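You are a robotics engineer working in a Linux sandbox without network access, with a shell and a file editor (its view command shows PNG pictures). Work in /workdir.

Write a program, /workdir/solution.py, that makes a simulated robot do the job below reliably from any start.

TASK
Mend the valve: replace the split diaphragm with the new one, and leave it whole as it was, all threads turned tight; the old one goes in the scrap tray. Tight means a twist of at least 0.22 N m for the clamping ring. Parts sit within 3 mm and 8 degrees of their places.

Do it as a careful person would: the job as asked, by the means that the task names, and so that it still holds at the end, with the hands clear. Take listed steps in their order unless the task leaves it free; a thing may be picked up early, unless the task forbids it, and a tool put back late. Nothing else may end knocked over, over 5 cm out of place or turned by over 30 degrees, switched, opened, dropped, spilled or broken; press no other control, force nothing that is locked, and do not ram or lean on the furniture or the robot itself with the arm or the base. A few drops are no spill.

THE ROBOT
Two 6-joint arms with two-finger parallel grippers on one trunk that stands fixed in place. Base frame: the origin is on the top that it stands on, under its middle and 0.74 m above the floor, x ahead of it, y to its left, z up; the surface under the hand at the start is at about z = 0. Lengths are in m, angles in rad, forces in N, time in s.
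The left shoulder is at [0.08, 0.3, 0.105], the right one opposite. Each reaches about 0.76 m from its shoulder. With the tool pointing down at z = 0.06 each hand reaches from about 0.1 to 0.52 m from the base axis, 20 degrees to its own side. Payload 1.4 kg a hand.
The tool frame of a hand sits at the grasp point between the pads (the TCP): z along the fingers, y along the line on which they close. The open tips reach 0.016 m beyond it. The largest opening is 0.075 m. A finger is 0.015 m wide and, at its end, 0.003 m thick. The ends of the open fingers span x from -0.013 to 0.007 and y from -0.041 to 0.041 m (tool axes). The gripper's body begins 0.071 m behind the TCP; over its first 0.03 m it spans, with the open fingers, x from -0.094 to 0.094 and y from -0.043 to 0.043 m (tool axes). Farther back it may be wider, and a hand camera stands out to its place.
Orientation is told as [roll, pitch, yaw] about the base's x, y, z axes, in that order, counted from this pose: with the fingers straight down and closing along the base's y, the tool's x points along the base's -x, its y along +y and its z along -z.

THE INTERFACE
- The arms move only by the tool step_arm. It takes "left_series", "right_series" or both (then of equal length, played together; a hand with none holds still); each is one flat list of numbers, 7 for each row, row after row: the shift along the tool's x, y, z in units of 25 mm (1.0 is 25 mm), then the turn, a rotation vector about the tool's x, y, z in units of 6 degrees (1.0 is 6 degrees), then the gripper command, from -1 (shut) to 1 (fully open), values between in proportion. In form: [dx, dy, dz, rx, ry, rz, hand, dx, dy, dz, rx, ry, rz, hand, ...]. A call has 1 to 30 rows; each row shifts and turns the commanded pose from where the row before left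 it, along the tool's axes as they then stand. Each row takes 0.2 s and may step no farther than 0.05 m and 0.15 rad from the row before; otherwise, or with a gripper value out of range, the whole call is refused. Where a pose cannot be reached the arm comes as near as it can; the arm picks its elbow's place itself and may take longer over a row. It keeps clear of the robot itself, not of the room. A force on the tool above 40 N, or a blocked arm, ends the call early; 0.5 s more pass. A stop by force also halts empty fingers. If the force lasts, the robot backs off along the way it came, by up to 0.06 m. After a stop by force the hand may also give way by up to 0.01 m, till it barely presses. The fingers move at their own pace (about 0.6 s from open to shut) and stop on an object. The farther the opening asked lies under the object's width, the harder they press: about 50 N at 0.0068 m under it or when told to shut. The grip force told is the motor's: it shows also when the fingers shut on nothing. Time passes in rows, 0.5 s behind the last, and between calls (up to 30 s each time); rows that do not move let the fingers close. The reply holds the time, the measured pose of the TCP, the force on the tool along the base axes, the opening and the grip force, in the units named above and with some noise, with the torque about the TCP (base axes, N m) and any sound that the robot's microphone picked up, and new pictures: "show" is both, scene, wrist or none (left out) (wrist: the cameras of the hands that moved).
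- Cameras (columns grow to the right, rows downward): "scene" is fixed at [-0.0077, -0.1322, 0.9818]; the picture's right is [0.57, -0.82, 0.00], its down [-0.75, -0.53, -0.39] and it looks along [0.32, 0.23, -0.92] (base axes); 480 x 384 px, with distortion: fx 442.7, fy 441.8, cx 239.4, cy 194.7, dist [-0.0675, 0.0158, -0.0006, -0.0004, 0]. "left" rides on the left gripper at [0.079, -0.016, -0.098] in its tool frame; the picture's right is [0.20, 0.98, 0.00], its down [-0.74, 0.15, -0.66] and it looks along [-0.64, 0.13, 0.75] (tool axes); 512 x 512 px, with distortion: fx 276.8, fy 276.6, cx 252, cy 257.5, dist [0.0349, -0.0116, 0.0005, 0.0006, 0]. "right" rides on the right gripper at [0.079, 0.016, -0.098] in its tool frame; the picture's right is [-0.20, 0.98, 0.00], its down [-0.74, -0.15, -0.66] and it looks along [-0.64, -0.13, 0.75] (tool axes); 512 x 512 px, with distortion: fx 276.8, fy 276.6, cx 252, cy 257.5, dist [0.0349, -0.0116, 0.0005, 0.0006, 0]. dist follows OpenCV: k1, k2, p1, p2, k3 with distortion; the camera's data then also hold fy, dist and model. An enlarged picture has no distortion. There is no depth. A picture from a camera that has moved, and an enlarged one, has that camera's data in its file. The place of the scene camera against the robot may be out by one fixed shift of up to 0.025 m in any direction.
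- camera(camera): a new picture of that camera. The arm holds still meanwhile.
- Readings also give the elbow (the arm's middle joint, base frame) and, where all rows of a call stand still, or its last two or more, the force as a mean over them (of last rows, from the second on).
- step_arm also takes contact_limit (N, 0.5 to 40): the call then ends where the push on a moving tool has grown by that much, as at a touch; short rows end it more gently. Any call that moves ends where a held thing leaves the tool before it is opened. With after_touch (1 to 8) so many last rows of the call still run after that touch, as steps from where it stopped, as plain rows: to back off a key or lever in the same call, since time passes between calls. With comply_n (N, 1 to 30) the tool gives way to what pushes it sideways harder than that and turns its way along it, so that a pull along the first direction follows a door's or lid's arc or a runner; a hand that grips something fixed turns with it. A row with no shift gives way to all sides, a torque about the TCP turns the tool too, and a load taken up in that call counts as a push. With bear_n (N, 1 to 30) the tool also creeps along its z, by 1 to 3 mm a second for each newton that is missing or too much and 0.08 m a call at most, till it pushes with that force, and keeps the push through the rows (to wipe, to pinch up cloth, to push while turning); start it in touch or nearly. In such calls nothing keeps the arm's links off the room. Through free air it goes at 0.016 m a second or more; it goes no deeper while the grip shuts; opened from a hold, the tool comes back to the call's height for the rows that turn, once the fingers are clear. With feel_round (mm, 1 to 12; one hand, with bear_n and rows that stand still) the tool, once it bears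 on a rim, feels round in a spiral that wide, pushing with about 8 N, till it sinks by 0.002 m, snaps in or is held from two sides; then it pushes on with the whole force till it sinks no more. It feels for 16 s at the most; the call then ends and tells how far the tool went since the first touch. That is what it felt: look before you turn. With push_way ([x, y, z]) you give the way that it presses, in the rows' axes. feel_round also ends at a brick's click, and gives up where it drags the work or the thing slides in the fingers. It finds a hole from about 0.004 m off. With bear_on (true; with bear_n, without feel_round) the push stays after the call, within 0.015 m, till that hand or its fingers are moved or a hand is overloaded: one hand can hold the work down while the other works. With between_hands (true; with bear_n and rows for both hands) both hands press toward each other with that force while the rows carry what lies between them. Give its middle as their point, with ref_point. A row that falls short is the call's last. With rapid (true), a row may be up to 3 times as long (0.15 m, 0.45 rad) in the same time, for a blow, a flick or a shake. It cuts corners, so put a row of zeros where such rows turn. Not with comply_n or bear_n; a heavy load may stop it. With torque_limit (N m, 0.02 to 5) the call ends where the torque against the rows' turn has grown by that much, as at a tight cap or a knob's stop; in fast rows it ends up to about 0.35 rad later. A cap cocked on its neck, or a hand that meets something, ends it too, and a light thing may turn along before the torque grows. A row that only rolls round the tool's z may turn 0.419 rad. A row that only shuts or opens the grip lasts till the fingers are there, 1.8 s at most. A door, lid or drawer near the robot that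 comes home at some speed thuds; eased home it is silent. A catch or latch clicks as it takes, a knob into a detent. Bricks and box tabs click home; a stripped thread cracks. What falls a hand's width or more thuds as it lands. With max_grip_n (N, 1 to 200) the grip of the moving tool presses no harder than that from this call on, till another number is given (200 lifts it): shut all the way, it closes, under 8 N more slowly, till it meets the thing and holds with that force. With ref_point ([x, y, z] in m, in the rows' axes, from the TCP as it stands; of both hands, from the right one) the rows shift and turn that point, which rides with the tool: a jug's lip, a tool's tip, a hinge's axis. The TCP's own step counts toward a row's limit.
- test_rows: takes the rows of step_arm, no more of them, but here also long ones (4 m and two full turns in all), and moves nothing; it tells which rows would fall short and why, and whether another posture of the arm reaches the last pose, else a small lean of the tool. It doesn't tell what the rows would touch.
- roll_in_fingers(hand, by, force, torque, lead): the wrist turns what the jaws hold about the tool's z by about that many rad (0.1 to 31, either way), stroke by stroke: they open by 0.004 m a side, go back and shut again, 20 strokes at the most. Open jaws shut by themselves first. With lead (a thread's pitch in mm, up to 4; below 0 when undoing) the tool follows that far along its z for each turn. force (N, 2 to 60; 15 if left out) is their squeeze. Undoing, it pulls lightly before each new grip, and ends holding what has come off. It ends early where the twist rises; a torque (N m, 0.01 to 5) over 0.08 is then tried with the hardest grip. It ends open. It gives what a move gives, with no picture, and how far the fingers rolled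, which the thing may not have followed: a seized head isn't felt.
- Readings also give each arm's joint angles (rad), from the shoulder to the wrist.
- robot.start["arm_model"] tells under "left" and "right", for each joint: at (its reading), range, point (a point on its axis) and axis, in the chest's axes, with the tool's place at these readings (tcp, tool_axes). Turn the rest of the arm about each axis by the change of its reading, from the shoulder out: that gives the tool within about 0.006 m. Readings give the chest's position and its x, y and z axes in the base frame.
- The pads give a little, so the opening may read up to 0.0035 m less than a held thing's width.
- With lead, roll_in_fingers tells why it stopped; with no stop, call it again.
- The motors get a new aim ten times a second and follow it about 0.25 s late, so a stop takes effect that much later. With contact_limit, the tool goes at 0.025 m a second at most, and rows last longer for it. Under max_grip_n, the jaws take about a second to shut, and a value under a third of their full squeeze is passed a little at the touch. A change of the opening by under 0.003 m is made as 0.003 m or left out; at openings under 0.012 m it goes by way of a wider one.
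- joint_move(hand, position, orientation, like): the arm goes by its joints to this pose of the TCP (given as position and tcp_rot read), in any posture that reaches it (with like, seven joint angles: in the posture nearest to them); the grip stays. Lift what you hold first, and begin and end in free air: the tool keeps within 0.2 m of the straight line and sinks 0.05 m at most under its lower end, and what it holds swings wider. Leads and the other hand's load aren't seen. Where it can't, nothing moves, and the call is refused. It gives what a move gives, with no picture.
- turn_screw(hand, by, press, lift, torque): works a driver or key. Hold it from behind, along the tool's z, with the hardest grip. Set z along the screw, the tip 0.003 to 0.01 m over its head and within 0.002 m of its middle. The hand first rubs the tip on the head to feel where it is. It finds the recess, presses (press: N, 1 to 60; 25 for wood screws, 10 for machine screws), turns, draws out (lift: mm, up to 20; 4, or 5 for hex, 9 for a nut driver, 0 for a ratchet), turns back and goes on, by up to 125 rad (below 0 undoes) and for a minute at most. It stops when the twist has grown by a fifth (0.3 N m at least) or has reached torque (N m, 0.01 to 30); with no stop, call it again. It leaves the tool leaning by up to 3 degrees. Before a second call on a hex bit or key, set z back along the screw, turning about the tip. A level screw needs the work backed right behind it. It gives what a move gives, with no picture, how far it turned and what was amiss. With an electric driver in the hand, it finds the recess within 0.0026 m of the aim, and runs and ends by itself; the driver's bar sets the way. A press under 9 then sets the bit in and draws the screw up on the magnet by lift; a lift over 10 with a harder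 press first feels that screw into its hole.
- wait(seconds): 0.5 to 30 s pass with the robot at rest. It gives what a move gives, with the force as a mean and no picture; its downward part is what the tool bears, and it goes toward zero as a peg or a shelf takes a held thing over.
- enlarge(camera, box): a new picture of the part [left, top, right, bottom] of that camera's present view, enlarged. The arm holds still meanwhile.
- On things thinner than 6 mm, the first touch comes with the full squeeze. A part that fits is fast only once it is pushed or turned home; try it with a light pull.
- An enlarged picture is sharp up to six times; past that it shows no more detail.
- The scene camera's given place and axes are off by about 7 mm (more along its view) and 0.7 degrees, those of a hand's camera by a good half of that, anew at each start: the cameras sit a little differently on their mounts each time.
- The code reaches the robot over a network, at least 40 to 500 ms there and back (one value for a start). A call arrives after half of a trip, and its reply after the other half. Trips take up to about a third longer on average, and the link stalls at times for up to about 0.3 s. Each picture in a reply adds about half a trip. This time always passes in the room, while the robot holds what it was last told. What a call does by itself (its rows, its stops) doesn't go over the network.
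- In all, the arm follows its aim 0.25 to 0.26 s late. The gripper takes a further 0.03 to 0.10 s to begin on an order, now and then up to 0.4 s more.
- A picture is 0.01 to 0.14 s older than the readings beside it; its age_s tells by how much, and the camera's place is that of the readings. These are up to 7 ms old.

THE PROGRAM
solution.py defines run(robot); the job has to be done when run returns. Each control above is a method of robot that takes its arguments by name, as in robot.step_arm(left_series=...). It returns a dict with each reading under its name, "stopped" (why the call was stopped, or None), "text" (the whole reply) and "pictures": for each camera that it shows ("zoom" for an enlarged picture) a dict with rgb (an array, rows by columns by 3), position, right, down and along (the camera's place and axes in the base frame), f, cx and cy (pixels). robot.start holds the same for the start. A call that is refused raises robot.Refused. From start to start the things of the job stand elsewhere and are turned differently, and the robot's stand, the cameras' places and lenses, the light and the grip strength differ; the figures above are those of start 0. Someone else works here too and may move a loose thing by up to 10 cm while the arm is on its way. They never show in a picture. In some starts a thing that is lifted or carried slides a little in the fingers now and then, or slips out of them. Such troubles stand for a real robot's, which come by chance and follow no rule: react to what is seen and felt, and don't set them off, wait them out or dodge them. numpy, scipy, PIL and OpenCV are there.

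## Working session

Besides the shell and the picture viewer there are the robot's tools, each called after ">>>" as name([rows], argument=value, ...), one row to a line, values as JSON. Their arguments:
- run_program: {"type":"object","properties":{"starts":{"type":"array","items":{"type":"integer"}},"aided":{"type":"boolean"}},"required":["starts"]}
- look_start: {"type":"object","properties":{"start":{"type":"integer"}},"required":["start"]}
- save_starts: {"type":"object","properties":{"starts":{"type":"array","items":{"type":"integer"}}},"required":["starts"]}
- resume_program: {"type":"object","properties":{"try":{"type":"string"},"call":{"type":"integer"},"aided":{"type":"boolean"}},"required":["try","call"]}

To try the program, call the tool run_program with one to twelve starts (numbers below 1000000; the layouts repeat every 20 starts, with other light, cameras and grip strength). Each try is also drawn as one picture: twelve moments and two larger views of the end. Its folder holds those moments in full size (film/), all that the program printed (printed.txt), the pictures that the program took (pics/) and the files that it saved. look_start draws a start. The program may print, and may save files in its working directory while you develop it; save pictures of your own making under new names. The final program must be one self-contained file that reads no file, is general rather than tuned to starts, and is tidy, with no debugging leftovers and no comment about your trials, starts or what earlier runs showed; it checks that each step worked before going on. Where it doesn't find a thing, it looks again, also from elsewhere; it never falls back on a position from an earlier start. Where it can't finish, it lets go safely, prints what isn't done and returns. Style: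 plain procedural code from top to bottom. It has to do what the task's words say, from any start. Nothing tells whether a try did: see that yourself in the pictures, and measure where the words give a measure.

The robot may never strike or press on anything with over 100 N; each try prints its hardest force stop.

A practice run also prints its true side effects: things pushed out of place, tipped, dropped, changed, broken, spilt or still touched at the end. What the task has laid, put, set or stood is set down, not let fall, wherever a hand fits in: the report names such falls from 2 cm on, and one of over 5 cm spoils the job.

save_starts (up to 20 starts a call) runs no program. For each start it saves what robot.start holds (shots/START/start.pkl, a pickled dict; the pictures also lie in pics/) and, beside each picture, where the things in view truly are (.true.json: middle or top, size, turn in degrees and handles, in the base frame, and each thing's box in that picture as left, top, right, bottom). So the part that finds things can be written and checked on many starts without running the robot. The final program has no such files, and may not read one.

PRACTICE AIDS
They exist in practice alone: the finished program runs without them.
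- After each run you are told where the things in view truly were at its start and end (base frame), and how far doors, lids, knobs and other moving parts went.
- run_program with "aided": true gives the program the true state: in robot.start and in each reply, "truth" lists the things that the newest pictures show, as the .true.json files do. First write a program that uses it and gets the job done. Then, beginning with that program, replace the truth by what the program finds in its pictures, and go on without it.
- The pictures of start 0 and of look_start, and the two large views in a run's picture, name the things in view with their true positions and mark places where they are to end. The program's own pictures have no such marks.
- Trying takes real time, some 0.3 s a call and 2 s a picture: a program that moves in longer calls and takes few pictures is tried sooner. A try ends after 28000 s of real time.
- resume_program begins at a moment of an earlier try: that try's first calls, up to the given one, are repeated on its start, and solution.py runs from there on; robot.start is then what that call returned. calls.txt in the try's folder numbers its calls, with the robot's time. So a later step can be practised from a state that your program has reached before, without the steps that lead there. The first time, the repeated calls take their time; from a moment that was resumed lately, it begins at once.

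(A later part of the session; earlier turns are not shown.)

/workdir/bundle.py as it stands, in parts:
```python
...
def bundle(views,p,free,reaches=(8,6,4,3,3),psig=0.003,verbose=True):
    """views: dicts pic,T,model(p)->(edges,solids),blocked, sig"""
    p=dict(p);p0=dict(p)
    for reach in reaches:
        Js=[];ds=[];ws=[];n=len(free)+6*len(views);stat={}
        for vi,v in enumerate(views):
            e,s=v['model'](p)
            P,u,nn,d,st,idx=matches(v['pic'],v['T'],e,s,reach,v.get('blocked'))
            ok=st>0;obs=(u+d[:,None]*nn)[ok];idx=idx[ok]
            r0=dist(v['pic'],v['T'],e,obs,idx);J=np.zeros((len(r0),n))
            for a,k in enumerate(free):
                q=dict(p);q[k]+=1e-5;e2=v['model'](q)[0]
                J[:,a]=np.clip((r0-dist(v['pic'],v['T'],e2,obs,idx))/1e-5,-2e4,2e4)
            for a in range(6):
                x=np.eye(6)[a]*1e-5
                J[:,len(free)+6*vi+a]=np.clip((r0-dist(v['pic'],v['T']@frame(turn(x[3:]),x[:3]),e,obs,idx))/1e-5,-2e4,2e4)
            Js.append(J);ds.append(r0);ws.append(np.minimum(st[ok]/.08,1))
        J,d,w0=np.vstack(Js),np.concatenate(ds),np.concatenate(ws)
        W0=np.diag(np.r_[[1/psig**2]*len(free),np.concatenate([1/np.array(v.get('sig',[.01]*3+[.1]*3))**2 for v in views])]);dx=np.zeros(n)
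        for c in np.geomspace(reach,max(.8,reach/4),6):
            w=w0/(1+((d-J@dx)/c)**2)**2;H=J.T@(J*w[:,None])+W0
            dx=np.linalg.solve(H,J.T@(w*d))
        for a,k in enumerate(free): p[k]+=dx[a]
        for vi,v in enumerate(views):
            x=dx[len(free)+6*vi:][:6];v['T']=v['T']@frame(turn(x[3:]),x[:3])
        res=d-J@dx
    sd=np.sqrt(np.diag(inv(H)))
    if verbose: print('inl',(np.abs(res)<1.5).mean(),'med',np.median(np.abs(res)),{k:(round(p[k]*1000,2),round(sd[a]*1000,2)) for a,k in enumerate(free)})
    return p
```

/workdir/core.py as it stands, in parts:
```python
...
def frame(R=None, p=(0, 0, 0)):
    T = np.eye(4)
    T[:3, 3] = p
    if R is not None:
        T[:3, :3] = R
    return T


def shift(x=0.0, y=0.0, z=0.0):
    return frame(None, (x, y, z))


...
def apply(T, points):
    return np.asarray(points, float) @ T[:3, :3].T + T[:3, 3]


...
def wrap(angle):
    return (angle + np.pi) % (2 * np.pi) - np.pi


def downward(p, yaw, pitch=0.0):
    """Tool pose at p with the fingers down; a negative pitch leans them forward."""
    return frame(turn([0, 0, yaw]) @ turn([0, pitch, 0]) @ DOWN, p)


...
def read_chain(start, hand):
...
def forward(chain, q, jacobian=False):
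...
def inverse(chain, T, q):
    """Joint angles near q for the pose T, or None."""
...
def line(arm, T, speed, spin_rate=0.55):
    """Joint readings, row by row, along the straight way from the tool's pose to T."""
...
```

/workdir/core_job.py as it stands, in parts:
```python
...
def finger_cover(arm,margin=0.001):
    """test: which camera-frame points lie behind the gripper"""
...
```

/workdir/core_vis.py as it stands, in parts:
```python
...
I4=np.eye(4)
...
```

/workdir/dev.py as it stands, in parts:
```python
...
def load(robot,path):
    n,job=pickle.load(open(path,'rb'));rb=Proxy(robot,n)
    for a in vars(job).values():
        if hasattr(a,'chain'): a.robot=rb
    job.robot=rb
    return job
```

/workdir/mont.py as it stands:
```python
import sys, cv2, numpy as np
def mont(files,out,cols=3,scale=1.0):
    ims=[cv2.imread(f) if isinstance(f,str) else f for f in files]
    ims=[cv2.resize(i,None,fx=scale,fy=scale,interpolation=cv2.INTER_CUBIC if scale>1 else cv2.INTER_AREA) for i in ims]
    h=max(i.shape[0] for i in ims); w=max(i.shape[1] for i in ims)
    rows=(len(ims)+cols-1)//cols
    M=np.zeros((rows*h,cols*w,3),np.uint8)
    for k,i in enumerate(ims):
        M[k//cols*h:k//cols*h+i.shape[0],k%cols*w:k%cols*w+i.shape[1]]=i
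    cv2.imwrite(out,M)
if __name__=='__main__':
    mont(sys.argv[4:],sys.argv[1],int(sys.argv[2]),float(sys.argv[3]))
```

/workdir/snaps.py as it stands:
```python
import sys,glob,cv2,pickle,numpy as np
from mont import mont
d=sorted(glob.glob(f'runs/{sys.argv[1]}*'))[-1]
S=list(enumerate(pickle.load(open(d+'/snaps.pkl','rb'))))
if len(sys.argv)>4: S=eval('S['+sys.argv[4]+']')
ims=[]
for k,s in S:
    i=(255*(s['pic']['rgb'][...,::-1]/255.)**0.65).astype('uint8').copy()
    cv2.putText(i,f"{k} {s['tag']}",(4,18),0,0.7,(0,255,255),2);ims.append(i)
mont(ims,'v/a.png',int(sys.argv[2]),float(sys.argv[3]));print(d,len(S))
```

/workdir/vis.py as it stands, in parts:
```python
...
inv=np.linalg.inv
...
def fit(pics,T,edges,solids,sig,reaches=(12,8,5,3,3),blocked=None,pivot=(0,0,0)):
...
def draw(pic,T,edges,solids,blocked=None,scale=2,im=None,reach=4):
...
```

View /workdir/v/a.png

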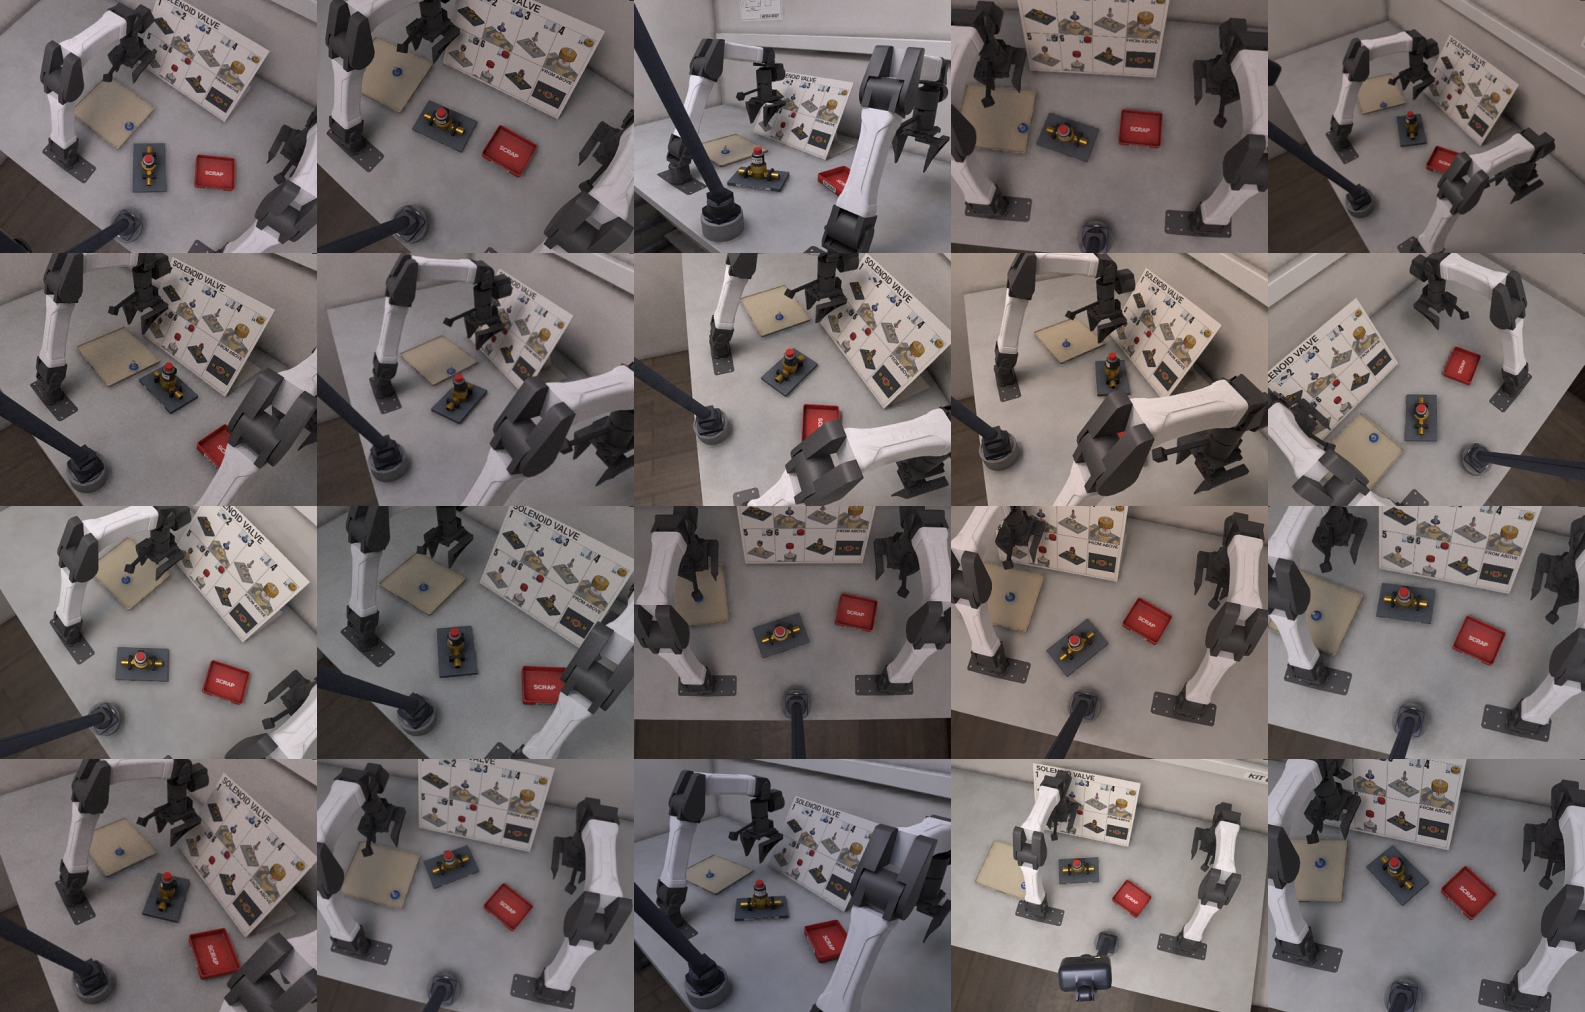

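```bash
cd /workdir && cat > t5.py <<'EOF'
import json,glob,pickle,numpy as np
np.set_printoptions(precision=3,suppress=True,linewidth=200)
exec(open('core.py').read())
for s in range(20):
    T={}
    for f in glob.glob(f'shots/{s}/pics/*.true.json'):
        j=json.load(open(f)); j=j if isinstance(j,list) else j.get('things',j)
        for t in j:
            if 'centre' in t: T[t['name']]=t
    def d(n):
        if n not in T: return '       -      '
        c=np.array(T[n]['centre'][:2])-[.06,.3]; return f"{np.hypot(*c):.3f}@{np.arctan2(c[1],c[0]):+.2f} {T[n]['yaw']:5.0f}"
    v=T['returned valve body'];c=np.array(v['centre'][:2])-[.06,.3]
    print(s,'valve',d('returned valve body'),'roll %.2f'%wrap(np.radians(v['yaw']+90)-np.arctan2(c[1],c[0])),'| tray',d('valve repair tray'),'| new',d('new diaphragm'),'| scrap',d('scrap tray'),'| leaf',T['solenoid valve leaflet']['centre'][:2],T['solenoid valve leaflet']['yaw'])
st=pickle.load(open('shots/0/start.pkl','rb'));ch=read_chain(st,'left');print(ch.range.T,ch.at)
def reach(z,pitch,roll):
    q=ch.at.copy();ok=[]
    for r in np.r_[np.arange(.3,.05,-.005)]:
        q2=inverse(ch,downward([.06+r,.3,z],roll,pitch),q) if r<.3 else None
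        if r>=.3:
            for a in np.linspace(0,1,8): 
                q2=inverse(ch,downward([.06+r,.3,.12+(z-.12)*a],roll*a,pitch*a),q);q=q if q2 is None else q2
            q0=q.copy()
        if q2 is None or (q2<ch.range[:,0]+.05).any() or (q2>ch.range[:,1]-.05).any(): 
            if ok: break
        else: ok.append(r)
        q=q if q2 is None else q2
    q=q0
    for r in np.arange(.3,.8,.005):
        q2=inverse(ch,downward([.06+r,.3,z],roll,pitch),q)
        if q2 is None or (q2<ch.range[:,0]+.05).any() or (q2>ch.range[:,1]-.05).any(): 
            if ok: break
        else: ok.append(r)
        q=q if q2 is None else q2
    return f"{min(ok):.3f}-{max(ok):.3f}" if ok else '     -     '
for pitch,roll in [(0,0),(0,.6),(0,1.2),(0,1.8),(-.1,0),(-.2,0),(-.3,0),(-.5,0),(-.7,0),(-.9,0)]:
    print(pitch,roll,[ (z,reach(z,pitch,roll)) for z in(.02,.06,.1,.14,.17,.2)])
EOF
python t5.py
```

```text
0 valve 0.282@-1.06  -145 roll 0.10 | tray 0.238@-0.03   -94 | new 0.242@-0.42    41 | scrap 0.503@-1.06   -61 | leaf [0.603, 0.131] -94.0
1 valve 0.283@-0.67   -76 roll 0.92 | tray 0.263@+0.39   -78 | new 0.275@+0.28    85 | scrap 0.471@-0.94   -82 | leaf [0.579, 0.09] -80.0
2 valve 0.252@-0.87   -63 roll 1.34 | tray 0.269@+0.29   -98 | new 0.233@+0.26    56 | scrap 0.515@-0.93  -109 | leaf [0.587, 0.232] -95.0
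3 valve 0.297@-0.68  -105 roll 0.42 | tray 0.283@+0.20   -92 | new 0.252@-0.16   -44 | scrap 0.494@-0.98   -91 | leaf [0.609, 0.058] -89.0
4 valve 0.300@-0.34  -115 roll -0.10 | tray 0.343@+0.61  -104 | new 0.280@+0.38    50 | scrap 0.444@-0.83   -58 | leaf [0.626, 0.174] -89.0
5 valve 0.364@-0.63   -95 roll 0.54 | tray 0.271@+0.09   -96 | new 0.282@-0.24   -91 | scrap 0.556@-1.09   -95 | leaf [0.565, 0.15] -90.0
6 valve 0.265@-0.63  -148 roll -0.38 | tray 0.252@+0.38   -76 | new 0.247@-0.02  -154 | scrap 0.504@-0.94   -62 | leaf [0.564, 0.286] -88.0
7 valve 0.265@-0.62  -145 roll -0.34 | tray 0.288@+0.62   -79 | new 0.271@+0.44   134 | scrap 0.453@-0.98  -109 | leaf [0.583, 0.154] -80.0
8 valve 0.373@-0.36  -108 roll 0.04 | tray 0.314@+0.49   -77 | new 0.277@+0.41    49 | scrap 0.487@-0.96  -119 | leaf [0.611, 0.213] -87.0
9 valve 0.339@-1.03   -48 roll 1.76 | tray 0.243@-0.17   -87 | new 0.277@-0.47   -63 | scrap 0.580@-1.23   -71 | leaf [0.537, 0.123] -88.0
10 valve 0.265@-1.03   -39 roll 1.92 | tray 0.320@+0.28   -84 | new 0.285@+0.23   -37 | scrap 0.541@-0.95   -57 | leaf [0.619, 0.131] -93.0
11 valve 0.283@-0.97  -133 roll 0.22 | tray 0.298@+0.18   -84 | new 0.275@+0.11    -8 | scrap 0.558@-1.13   -52 | leaf [0.575, -0.014] -91.0
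12 valve 0.302@-0.97   -71 roll 1.31 | tray 0.316@+0.20   -82 | new 0.309@+0.13   -29 | scrap 0.566@-1.12  -102 | leaf [0.588, -0.032] -90.0
13 valve 0.260@-1.10   -38 roll 2.01 | tray 0.243@+0.25   -91 | new 0.237@+0.14  -117 | scrap 0.500@-1.05  -109 | leaf [0.522, 0.205] -89.0
14 valve 0.347@-0.63   -85 roll 0.72 | tray 0.204@+0.33   -99 | new 0.189@+0.31   149 | scrap 0.493@-1.13  -102 | leaf [0.536, 0.0] -89.0
15 valve 0.296@-0.53  -137 roll -0.29 | tray 0.269@+0.60   -87 | new 0.242@+0.47   140 | scrap 0.467@-0.98  -108 | leaf [0.548, 0.108] -95.0
16 valve 0.406@-0.57   -55 roll 1.18 | tray 0.261@+0.09   -92 | new 0.206@-0.28   -92 | scrap 0.502@-1.07  -118 | leaf [0.622, 0.027] -91.0
17 valve 0.284@-0.54   -41 roll 1.40 | tray 0.315@+0.55   -81 | new 0.289@+0.58   143 | scrap 0.490@-0.98  -119 | leaf [0.596, 0.143] -96.0
18 valve 0.242@-0.48   -73 roll 0.77 | tray 0.237@+0.88   -95 | new 0.136@+0.76  -100 | scrap 0.385@-1.18  -114 | leaf [0.526, 0.219] -89.0
19 valve 0.351@-0.61  -125 roll -0.00 | tray 0.262@+0.32   -79 | new 0.281@+0.17   140 | scrap 0.502@-1.00  -124 | leaf [0.564, 0.168] -92.0
[[-2.583 -1.536  0.035 -1.536  0.035 -2.059]
 [ 3.019  2.059  3.054  1.536  3.107  2.059]] [0.011 0.431 1.329 1.386 1.561 0.016]
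0 0 [(0.02, '0.055-0.460'), (0.06, '0.055-0.435'), (0.1, '0.055-0.400'), (0.14, '0.110-0.340'), (0.17, '     -     '), (0.2, '     -     ')]
0 0.6 [(0.02, '0.055-0.465'), (0.06, '0.055-0.445'), (0.1, '0.055-0.405'), (0.14, '0.115-0.350'), (0.17, '     -     '), (0.2, '     -     ')]
0 1.2 [(0.02, '0.055-0.485'), (0.06, '0.055-0.460'), (0.1, '0.070-0.425'), (0.14, '0.130-0.365'), (0.17, '     -     '), (0.2, '     -     ')]
0 1.8 [(0.02, '0.055-0.510'), (0.06, '0.055-0.490'), (0.1, '0.095-0.450'), (0.14, '0.160-0.390'), (0.17, '     -     '), (0.2, '     -     ')]
-0.1 0 [(0.02, '0.055-0.490'), (0.06, '0.055-0.470'), (0.1, '0.055-0.440'), (0.14, '0.095-0.395'), (0.17, '0.150-0.340'), (0.2, '     -     ')]
-0.2 0 [(0.02, '0.055-0.515'), (0.06, '0.055-0.500'), (0.1, '0.055-0.475'), (0.14, '0.080-0.440'), (0.17, '0.120-0.400'), (0.2, '0.185-0.340')]
-0.3 0 [(0.02, '0.055-0.540'), (0.06, '0.055-0.525'), (0.1, '0.055-0.505'), (0.14, '0.075-0.480'), (0.17, '0.100-0.450'), (0.2, '0.145-0.410')]
-0.5 0 [(0.02, '0.055-0.590'), (0.06, '0.055-0.575'), (0.1, '0.055-0.560'), (0.14, '0.060-0.535'), (0.17, '0.075-0.515'), (0.2, '0.100-0.495')]
-0.7 0 [(0.02, '0.110-0.640'), (0.06, '0.085-0.625'), (0.1, '0.055-0.610'), (0.14, '0.055-0.590'), (0.17, '0.060-0.575'), (0.2, '0.075-0.555')]
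-0.9 0 [(0.02, '0.160-0.685'), (0.06, '0.145-0.675'), (0.1, '0.120-0.665'), (0.14, '0.080-0.645'), (0.17, '0.055-0.630'), (0.2, '0.055-0.615')]
```

```bash
cd /workdir && cat > t6.py <<'EOF'
import pickle,sys
from types import SimpleNamespace
import bundle as B
from bundle import bundle
import vis
from vis import draw
exec(open('core.py').read());exec(open('core_vis.py').read());exec(open('core_job.py').read())
from mont import mont
def S(run,k):
    import glob
    return pickle.load(open(glob.glob(f'runs/{run}*')[0]+'/snaps.pkl','rb'))[k]
def view(run,k,model,where):
    s=S(run,k);tool=s['cam']@inv(s['mount'])
    if where[0]=='valve': P=s['valve']@shift(z=where[1])
    elif where[0]=='hand': P=frame(None,apply(tool,[.001,0,where[1]]))
    else: P=frame(None,where[1])
    return dict(pic=s['pic'],T=inv(s['cam'])@P,model=model,blocked=finger_cover(SimpleNamespace(width=s['width'],mount=s['mount']),.001),sig=[.003]*3+[.004,.004,1e-4])
def show(views,p):
    mont([draw(v['pic'],v['T'],*v['model'](p),v['blocked'],scale=1) for v in views],'v/a.png',4,.8)
which=sys.argv[1]
if which=='tube':
    def m(p): return ([('far',I4,(p['fr'],p['fz']),'any'),('near',I4,(p['fr'],p['f0']),'any'),('limb',I4,(p['r'],.006,.044),'any'),('near',I4,(p['r'],p['sz']),'any'),('near',I4,(p['tr'],p['tz']),'any'),('far',I4,(p['ur'],p['uz']),'any'),('near',I4,(p['sr'],p['vz']),'any'),('limb',I4,(p['sr'],.049,.055),'any')],
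        [('cyl',I4,(p['r'],0,.046)),('cyl',I4,(p['sr'],0,.057))])
    p=dict(fr=.0195,fz=.003,f0=0,r=.0078,sz=.046,tr=.004,tz=.058,ur=.0045,uz=.0575,sr=.005,vz=.0565)
    V=[view('016',k,m,('valve',.048)) for k in (3,4,5,6,7)]+[view('016',k,m,('hand',.044)) for k in (9,10,11,12,13,14)]
    p=bundle(V,p,[k for k in p if k not in('tz',)],reaches=(20,12,8,6,4,3,3),psig=.001)
if which=='dia':
    def m(p,ch='any'): return ([('far',I4,(p['r'],p['z1']),ch),('near',I4,(p['r'],p['z0']),ch),('far',I4,(p['cr'],p['cz']),'any'),('near',I4,(p['cr'],p['c0']),'any'),('limb',I4,(p['pr'],.008,.025),'any'),('far',I4,(p['tr'],p['tz']),'any'),('near',I4,(p['pr'],p['vz']),'any'),('near',I4,(p['ur'],.028),'any')],
        [('cyl',I4,(p['pr'],0,.027))])
    p=dict(r=.0165,z1=.003,z0=0,cr=.009,cz=.005,c0=.004,pr=.005,tr=.0048,tz=.027,vz=.0265,ur=.004)
    V=[view('017',k,m,('hand',.026)) for k in (3,4)]+[view('017',k,lambda p:m(p,'blue'),('at',[.2875,.2105,.005])) for k in (12,13)]+[view('017',8,m,('at',[.316,-.118,.004]))][:0]
    p=bundle(V,p,[],reaches=(30,20,12,8,6),psig=.001)
    p=bundle(V,p,[k for k in p if k not in('r',)],reaches=(8,6,4,3,3),psig=.001)
if which=='ring':
    def m(p,tube=False): return ([('far',I4,(p['r'],p['z1']),'brass'),('near',I4,(p['r'],p['z0']),'brass'),('limb',I4,(p['r'],.003,.017),'brass'),('near',I4,(p['hr'],p['hz']),'any'),('far',I4,(p['cr'],.02),'any'),('near',I4,(p['tr'],.02),'any')],
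        [('cyl',I4,(p['r']-.001,0,.019))]+[('cyl',I4,(.008,0,.066))]*tube)
    p=dict(r=.0246,z1=.0195,z0=0,hr=.009,hz=.0195,cr=.0095,tr=.0235)
    V=[view('016',0,m,('hand',.0155)),view('016',1,m,('hand',.0155)),view('016',2,m,('at',[.357,.291,.005]))]+[view('015',k,m,('hand',.0155)) for k in (4,5,6)]
    p=bundle(V,p,[],reaches=(30,20,12,8,6),psig=.001)
    p=bundle(V,p,[k for k in p if k not in('r',)],reaches=(8,6,4,3,3),psig=.001)
print([np.round(v['T'][:3,3]*1000,1) for v in V][:0])
show(V,p)
EOF
python t6.py tube
```

```text
inl 0.868952847519902 med 0.34842281064490094 {'fr': (np.float64(19.05), np.float64(0.08)), 'fz': (np.float64(5.88), np.float64(0.26)), 'f0': (np.float64(-0.07), np.float64(0.28)), 'r': (np.float64(7.83), np.float64(0.03)), 'sz': (np.float64(48.39), np.float64(0.08)), 'tr': (np.float64(4.95), np.float64(0.04)), 'ur': (np.float64(4.92), np.float64(0.04)), 'uz': (np.float64(57.9), np.float64(0.08)), 'sr': (np.float64(4.94), np.float64(0.03)), 'vz': (np.float64(57.98), np.float64(0.07))}
[]
```

View /workdir/v/a.png

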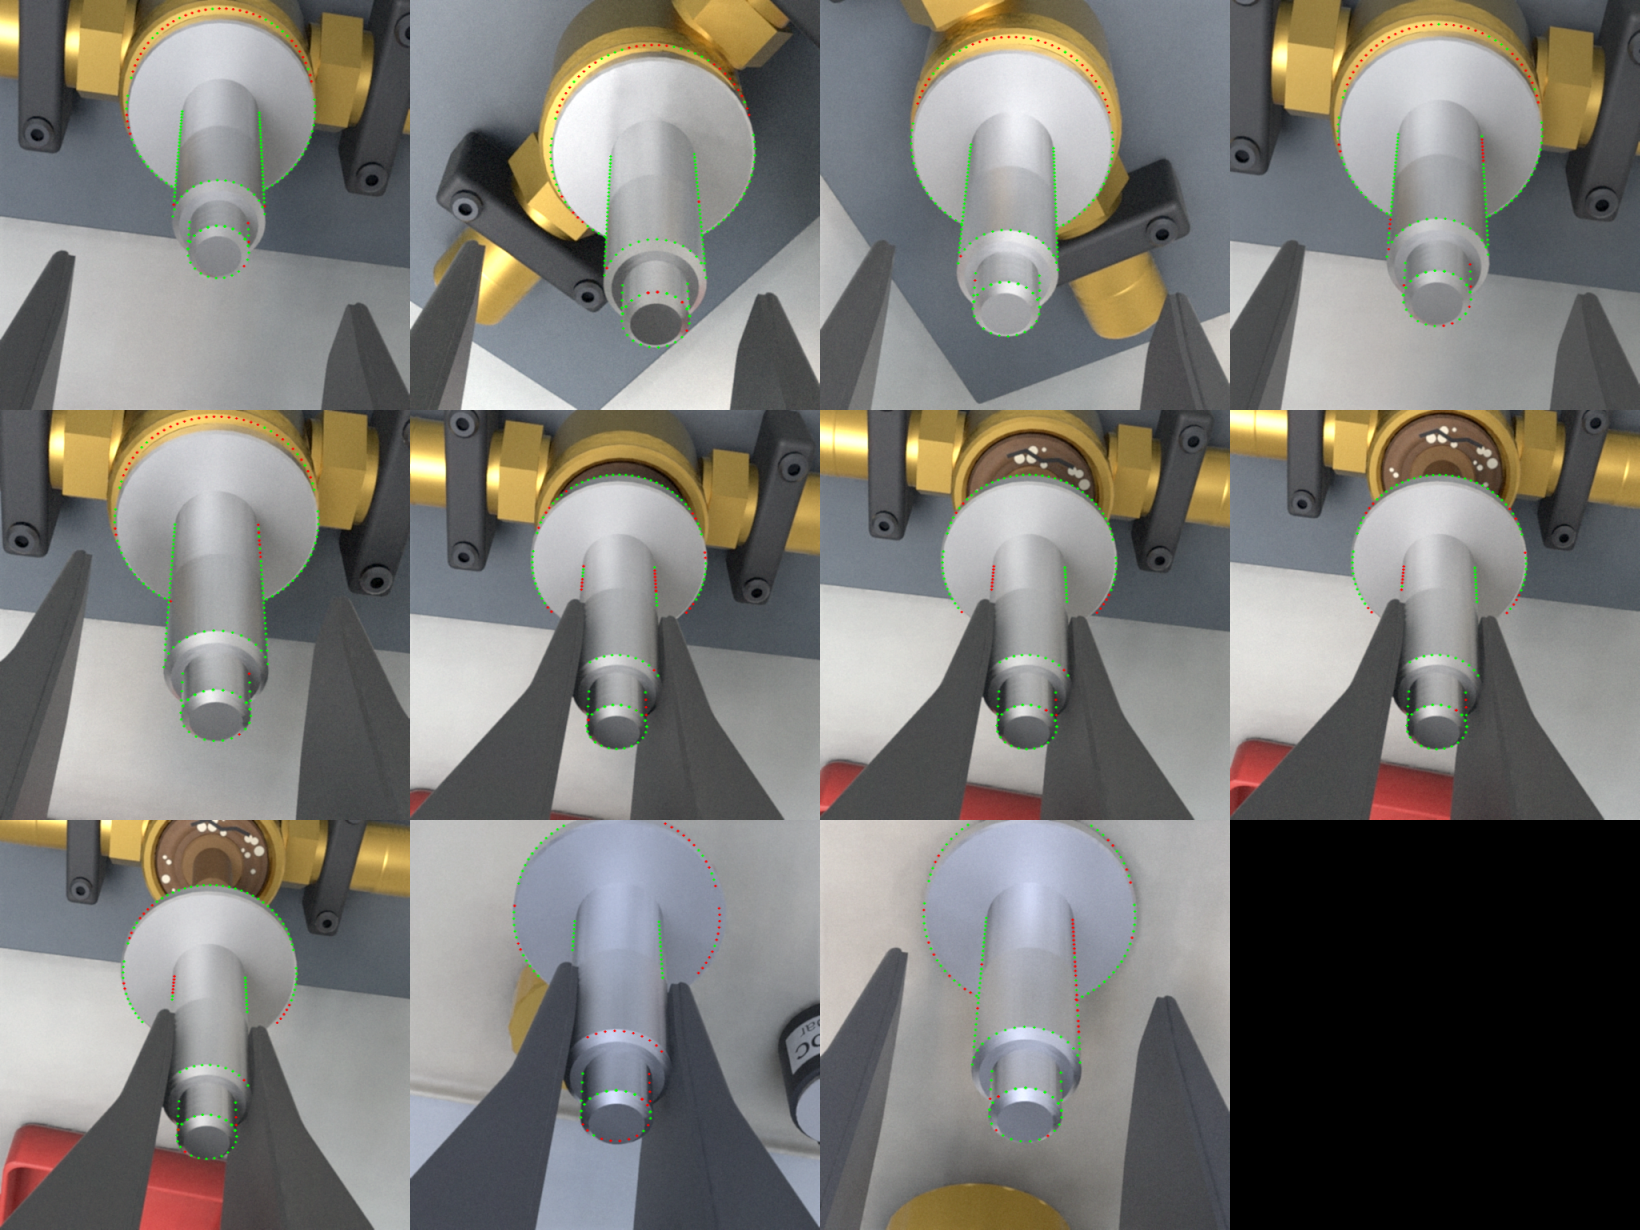

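```bash
cd /workdir && python - <<'EOF'
import pickle,cv2,numpy as np
from mont import mont
S=pickle.load(open('runs/016_start0/snaps.pkl','rb'))
S2=pickle.load(open('runs/017_start0/snaps.pkl','rb'))
ims=[]
for s,box in [(S[9],(120,30,400,250)),(S[7],(110,0,390,220)),(S[14],(110,0,390,220)),(S2[11],(110,110,390,330)),(S2[3],(110,110,390,330)),(S[18],(110,90,390,310))]:
    i=(255*(s['pic']['rgb'][...,::-1]/255.)**0.7).astype('uint8')[box[1]:box[3],box[0]:box[2]]
    ims.append(i)
mont(ims,'v/a.png',3,1.9)
EOF
```

```text
(no output)
```

View /workdir/v/a.png

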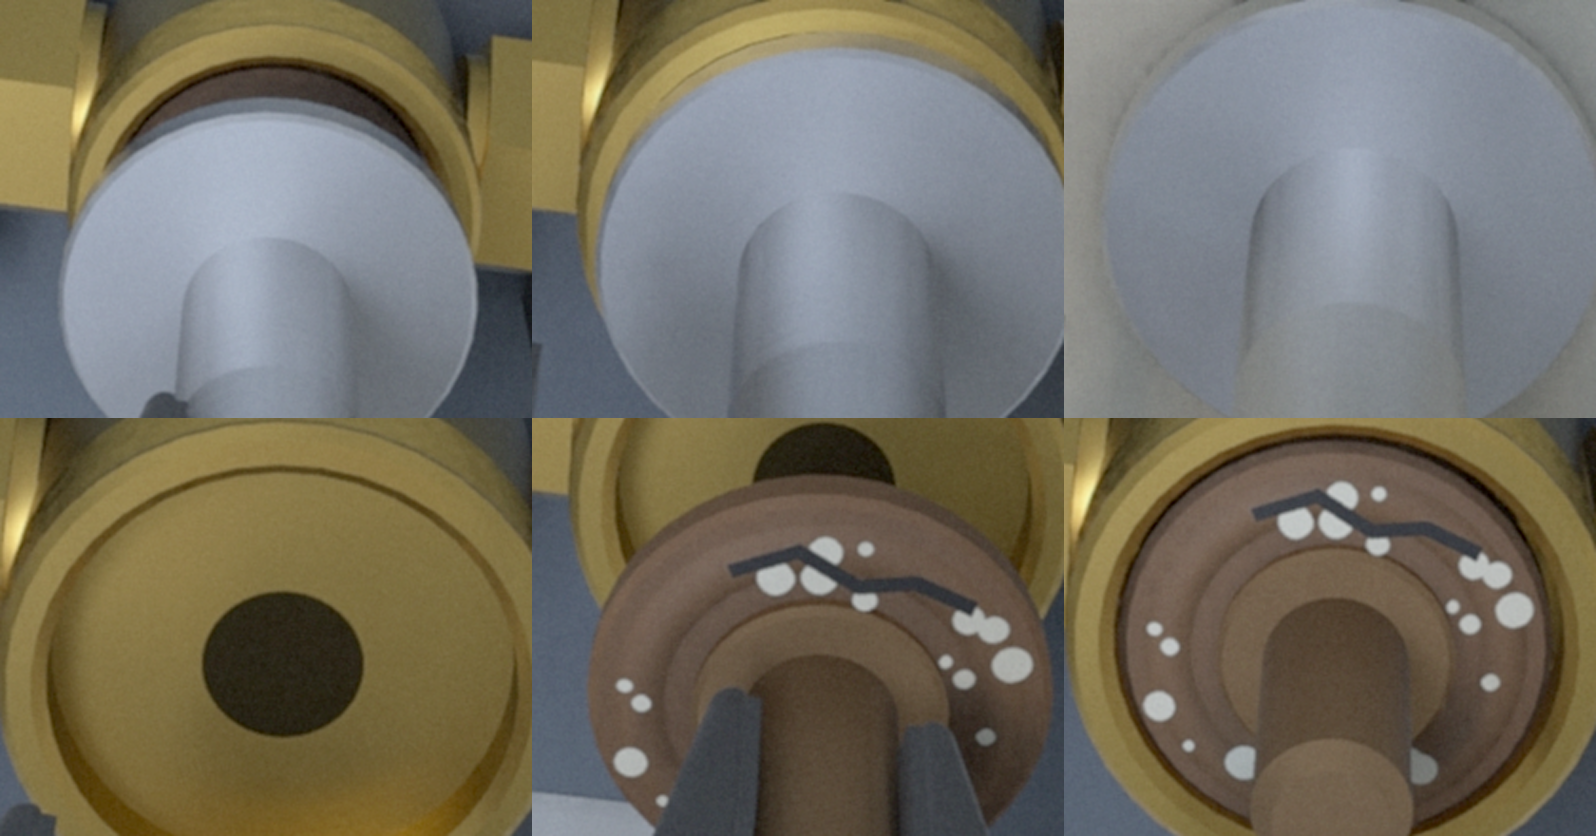

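```bash
cd /workdir && python - <<'EOF'
s=open('t6.py').read()
a=s.index("if which=='tube'");b=s.index("if which=='dia'")
s=s[:a]+'''if which=='tube':
    def m(p): return ([('rim',I4,(p['fr'],p['fz']),'any'),('near',I4,(.0195,p['f0']),'any'),('limb',I4,(p['r'],.005,.016),'any'),('near',I4,(p['r'],p['sz']),'any'),('near',I4,(p['tr'],.058),'any'),('far',I4,(p['sr'],p['uz']),'any'),('near',I4,(p['sr'],p['vz']),'any'),('limb',I4,(p['sr'],.049,.055),'any'),('near',I4,(p['r'],p['bz']),'any')],
        [('cyl',I4,(p['r'],0,.046)),('cyl',I4,(p['sr'],0,.057))])
    p=dict(fr=.0193,fz=.003,f0=0,r=.0078,sz=.0465,tr=.0037,uz=.0565,sr=.005,vz=.0565,bz=.003)
    V=[view('016',k,m,('valve',.048)) for k in (3,4,5,6,7)]+[view('016',k,m,('hand',.044)) for k in (9,10,11,12,13,14)]+[view('016',15,m,('at',[.258,.2935,.003]))]
    for v in V:
        e,so=m(p)
        v['T']=max((fit([v['pic']],v['T']@shift(*d),e,so,[.003]*3+[.004]*3,(12,8,5,3),v['blocked']) for d in np.array([[0,0,0],[2,0,0],[-2,0,0],[0,2,0],[0,-2,0],[0,0,2],[0,0,-2]])*.001),key=lambda a:a[1])[0]
    p=bundle(V,p,[k for k in p if k not in('fz',)],reaches=(6,4,3,3),psig=.001)
'''+s[b:]
open('t6.py','w').write(s)
EOF
sed -i "s/{k:(round(p\[k\]\*1000,2),round(sd\[a\]\*1000,2))/{k:(round(float(p[k])*1000,2),round(float(sd[a])*1000,2))/" bundle.py
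python t6.py tube; cp v/a.png v/b.png; python t6.py dia; cp v/a.png v/c.png; python t6.py ring; python - <<'EOF'
import cv2,numpy as np
a=cv2.imread('/workdir/v/c.png');b=cv2.imread('/workdir/v/a.png')
cv2.imwrite('/workdir/v/c.png',np.vstack([a,b]))
EOF
```

```text
inl 0.9422560429722471 med 0.1804091498796404 {'fr': (19.6, 0.02), 'f0': (-0.34, 0.08), 'r': (8.07, 0.01), 'sz': (47.04, 0.06), 'tr': (3.83, 0.03), 'uz': (56.61, 0.06), 'sr': (5.05, 0.02), 'vz': (56.7, 0.06), 'bz': (3.54, 0.06)}
[]
inl 0.8077709611451943 med 0.4977178287479875 {}
inl 0.9836065573770492 med 0.13953132331201568 {'z1': (2.65, 0.17), 'z0': (0.25, 0.16), 'cr': (9.1, 0.04), 'cz': (3.49, 0.31), 'c0': (4.55, 0.17), 'pr': (5.57, 0.02), 'tr': (5.65, 0.06), 'tz': (26.13, 0.16), 'vz': (26.46, 0.13), 'ur': (4.01, 0.1)}
[]
inl 0.6962025316455697 med 0.8044683235928665 {}
inl 0.8906394810009268 med 0.316234951014252 {'z1': (17.91, 0.07), 'z0': (-0.36, 0.09), 'hr': (8.54, 0.03), 'hz': (19.18, 0.07), 'cr': (8.44, 0.03), 'tr': (23.66, 0.02)}
[]
```

View /workdir/v/b.png

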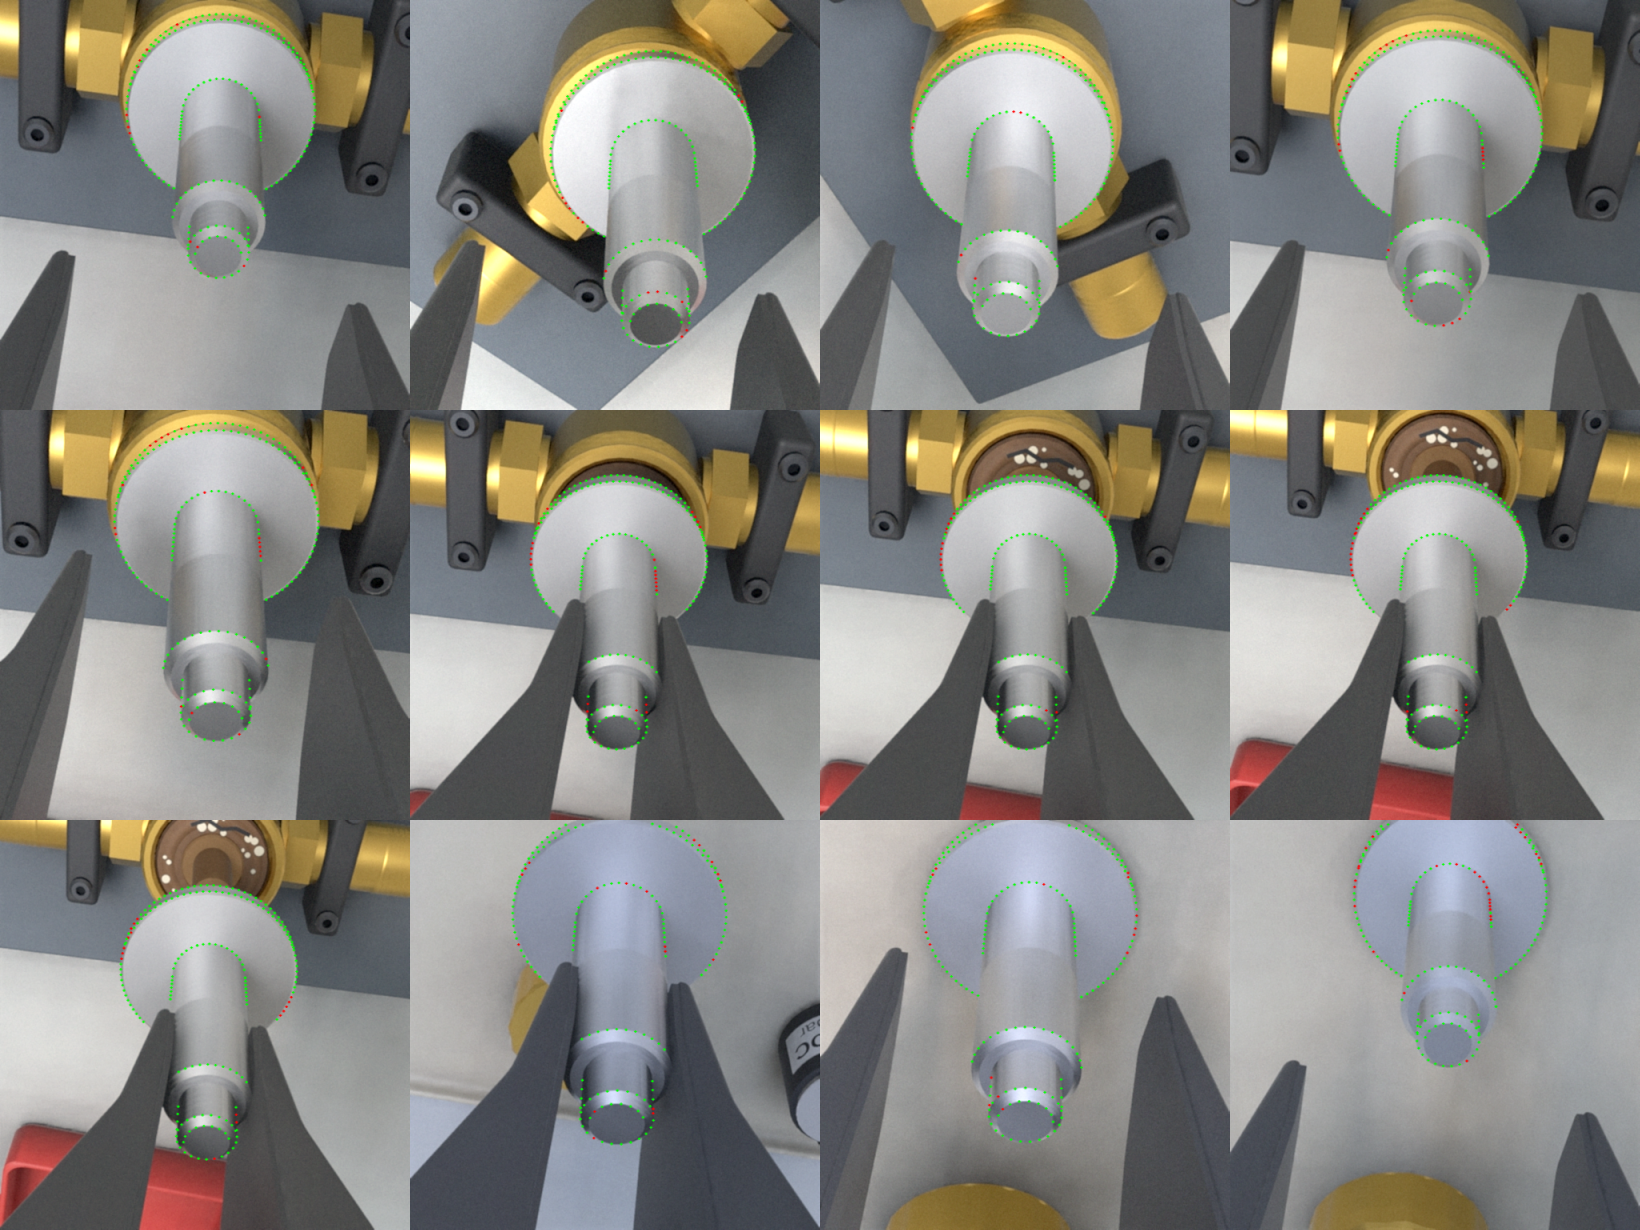

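View /workdir/v/c.png

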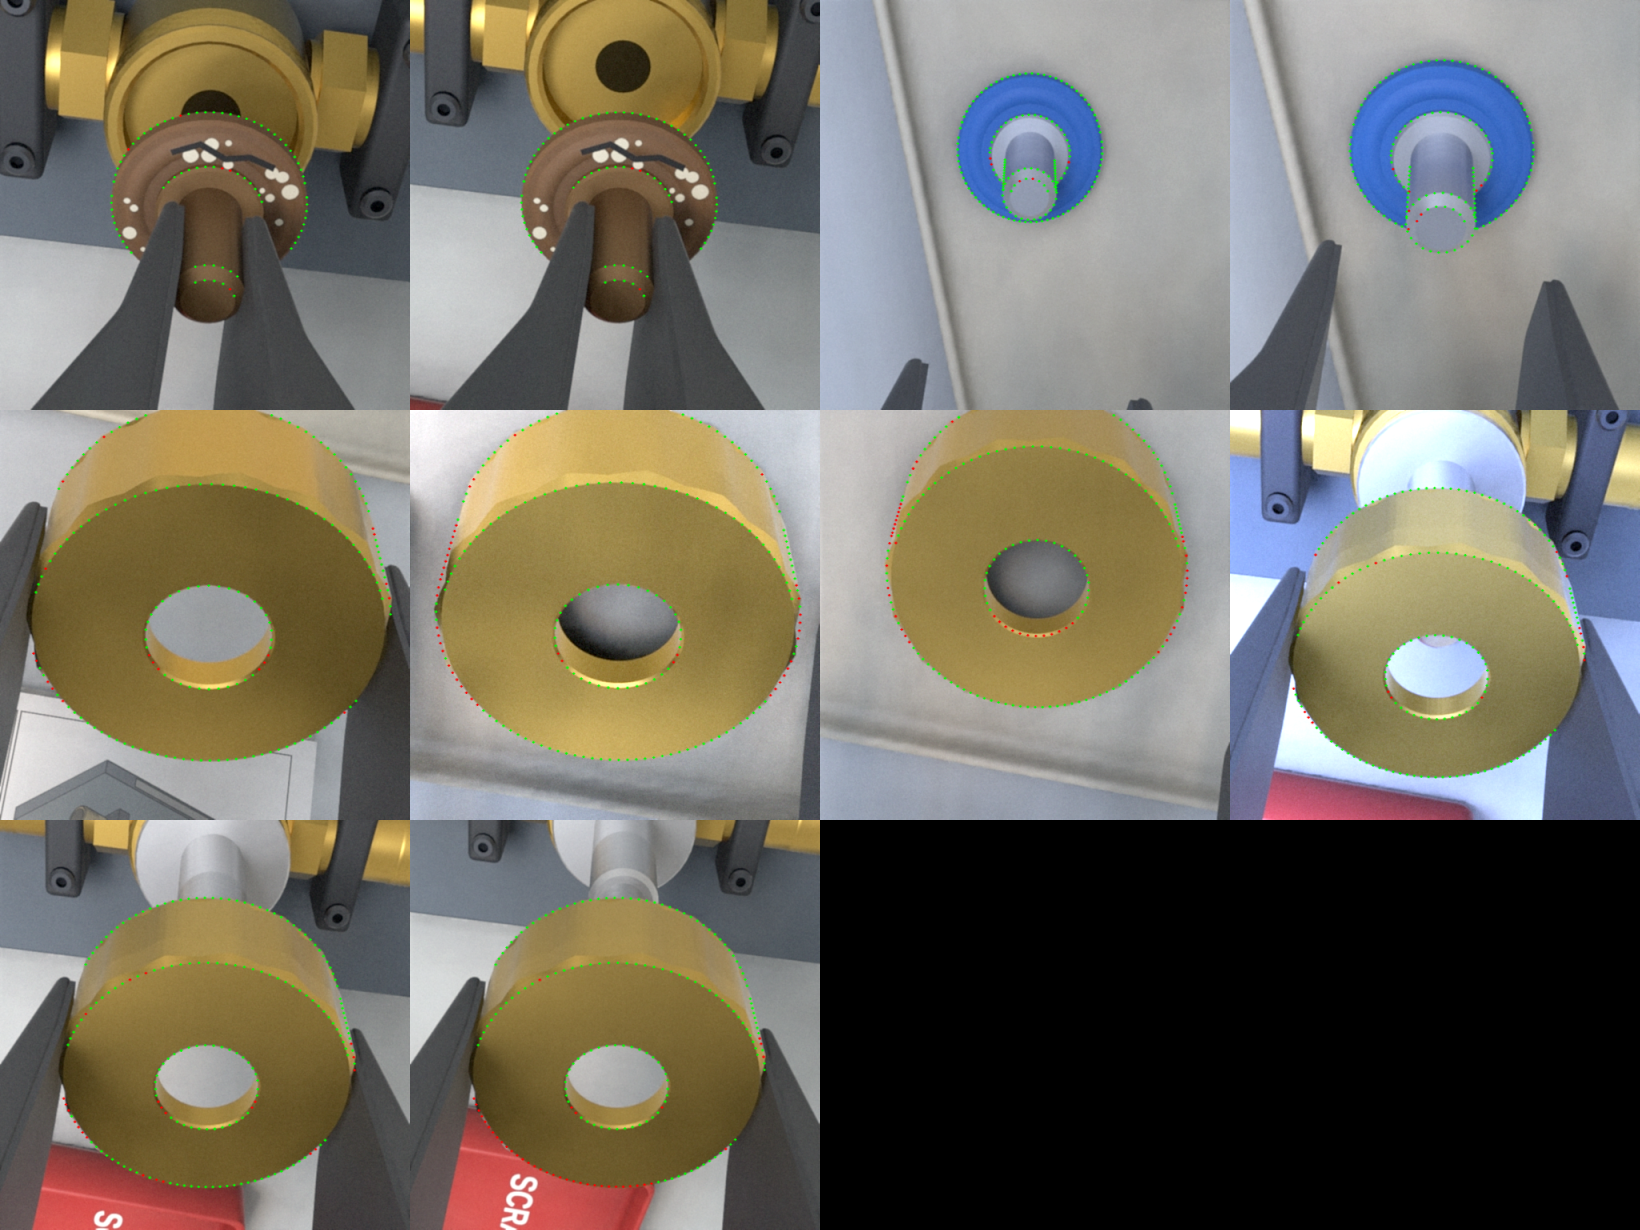

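```bash
cd /workdir && cat > t7.py <<'EOF'
import pickle,glob,numpy as np
np.set_printoptions(precision=3,suppress=True,linewidth=200)
exec(open('core.py').read())
P=[];Tq=[]
for f in sorted(glob.glob('runs/01[2-7]*/log.pkl')):
    ch,L=pickle.load(open(f,'rb'))
    for l in L:
        if l['rest']<2: continue
        T,J=forward(ch,l['q'],True)
        P.append(l['aim']-l['q']);Tq.append(-J.T@np.r_[l['F'],l['T']])
P=np.array(P);Tq=np.array(Tq)
import cv2
im=np.full((600,1500,3),255,np.uint8)
for j in range(6):
    A=np.c_[P[:,j],np.ones(len(P))];k=np.linalg.lstsq(A,Tq[:,j],rcond=None)[0]
    print(j,k,np.std(Tq[:,j]-A@k),P[:,j].min(),P[:,j].max())
    ox,oy=250+500*(j%3),150+300*(j//3)
    cv2.line(im,(ox-240,oy),(ox+240,oy),(200,200,200));cv2.line(im,(ox,oy-140),(ox,oy+140),(200,200,200))
    for a,b in zip(P[:,j],Tq[:,j]): cv2.circle(im,(int(ox+a/np.abs(P[:,j]).max()*230),int(oy-b/np.abs(Tq[:,j]).max()*135)),2,(200,0,0),-1)
cv2.imwrite('v/a.png',im)
EOF
python t7.py; python snaps.py 013 4 0.8 '6:10'; cp v/a.png v/b.png; python t7.py >/dev/null
```

```text
0 [1.547 0.034] 0.10756477822040102 -0.013093740813857946 0.01081845293502992
1 [18.738 -0.069] 0.7652909874303656 -0.043231063081712234 0.07454157455387317
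2 [37.801  0.059] 0.43483513264979806 -0.07044668043925695 0.06703718246486967
3 [3.228 0.004] 0.33257318697062044 -0.11329148133964928 0.07090810121118851
4 [2.454 0.011] 0.07006744658757122 -0.016018050046264776 0.014039462776714418
5 [1.811 0.006] 0.04352242304072451 -0.022952902085401176 0.033046727191760716
runs/013_start0 4
```

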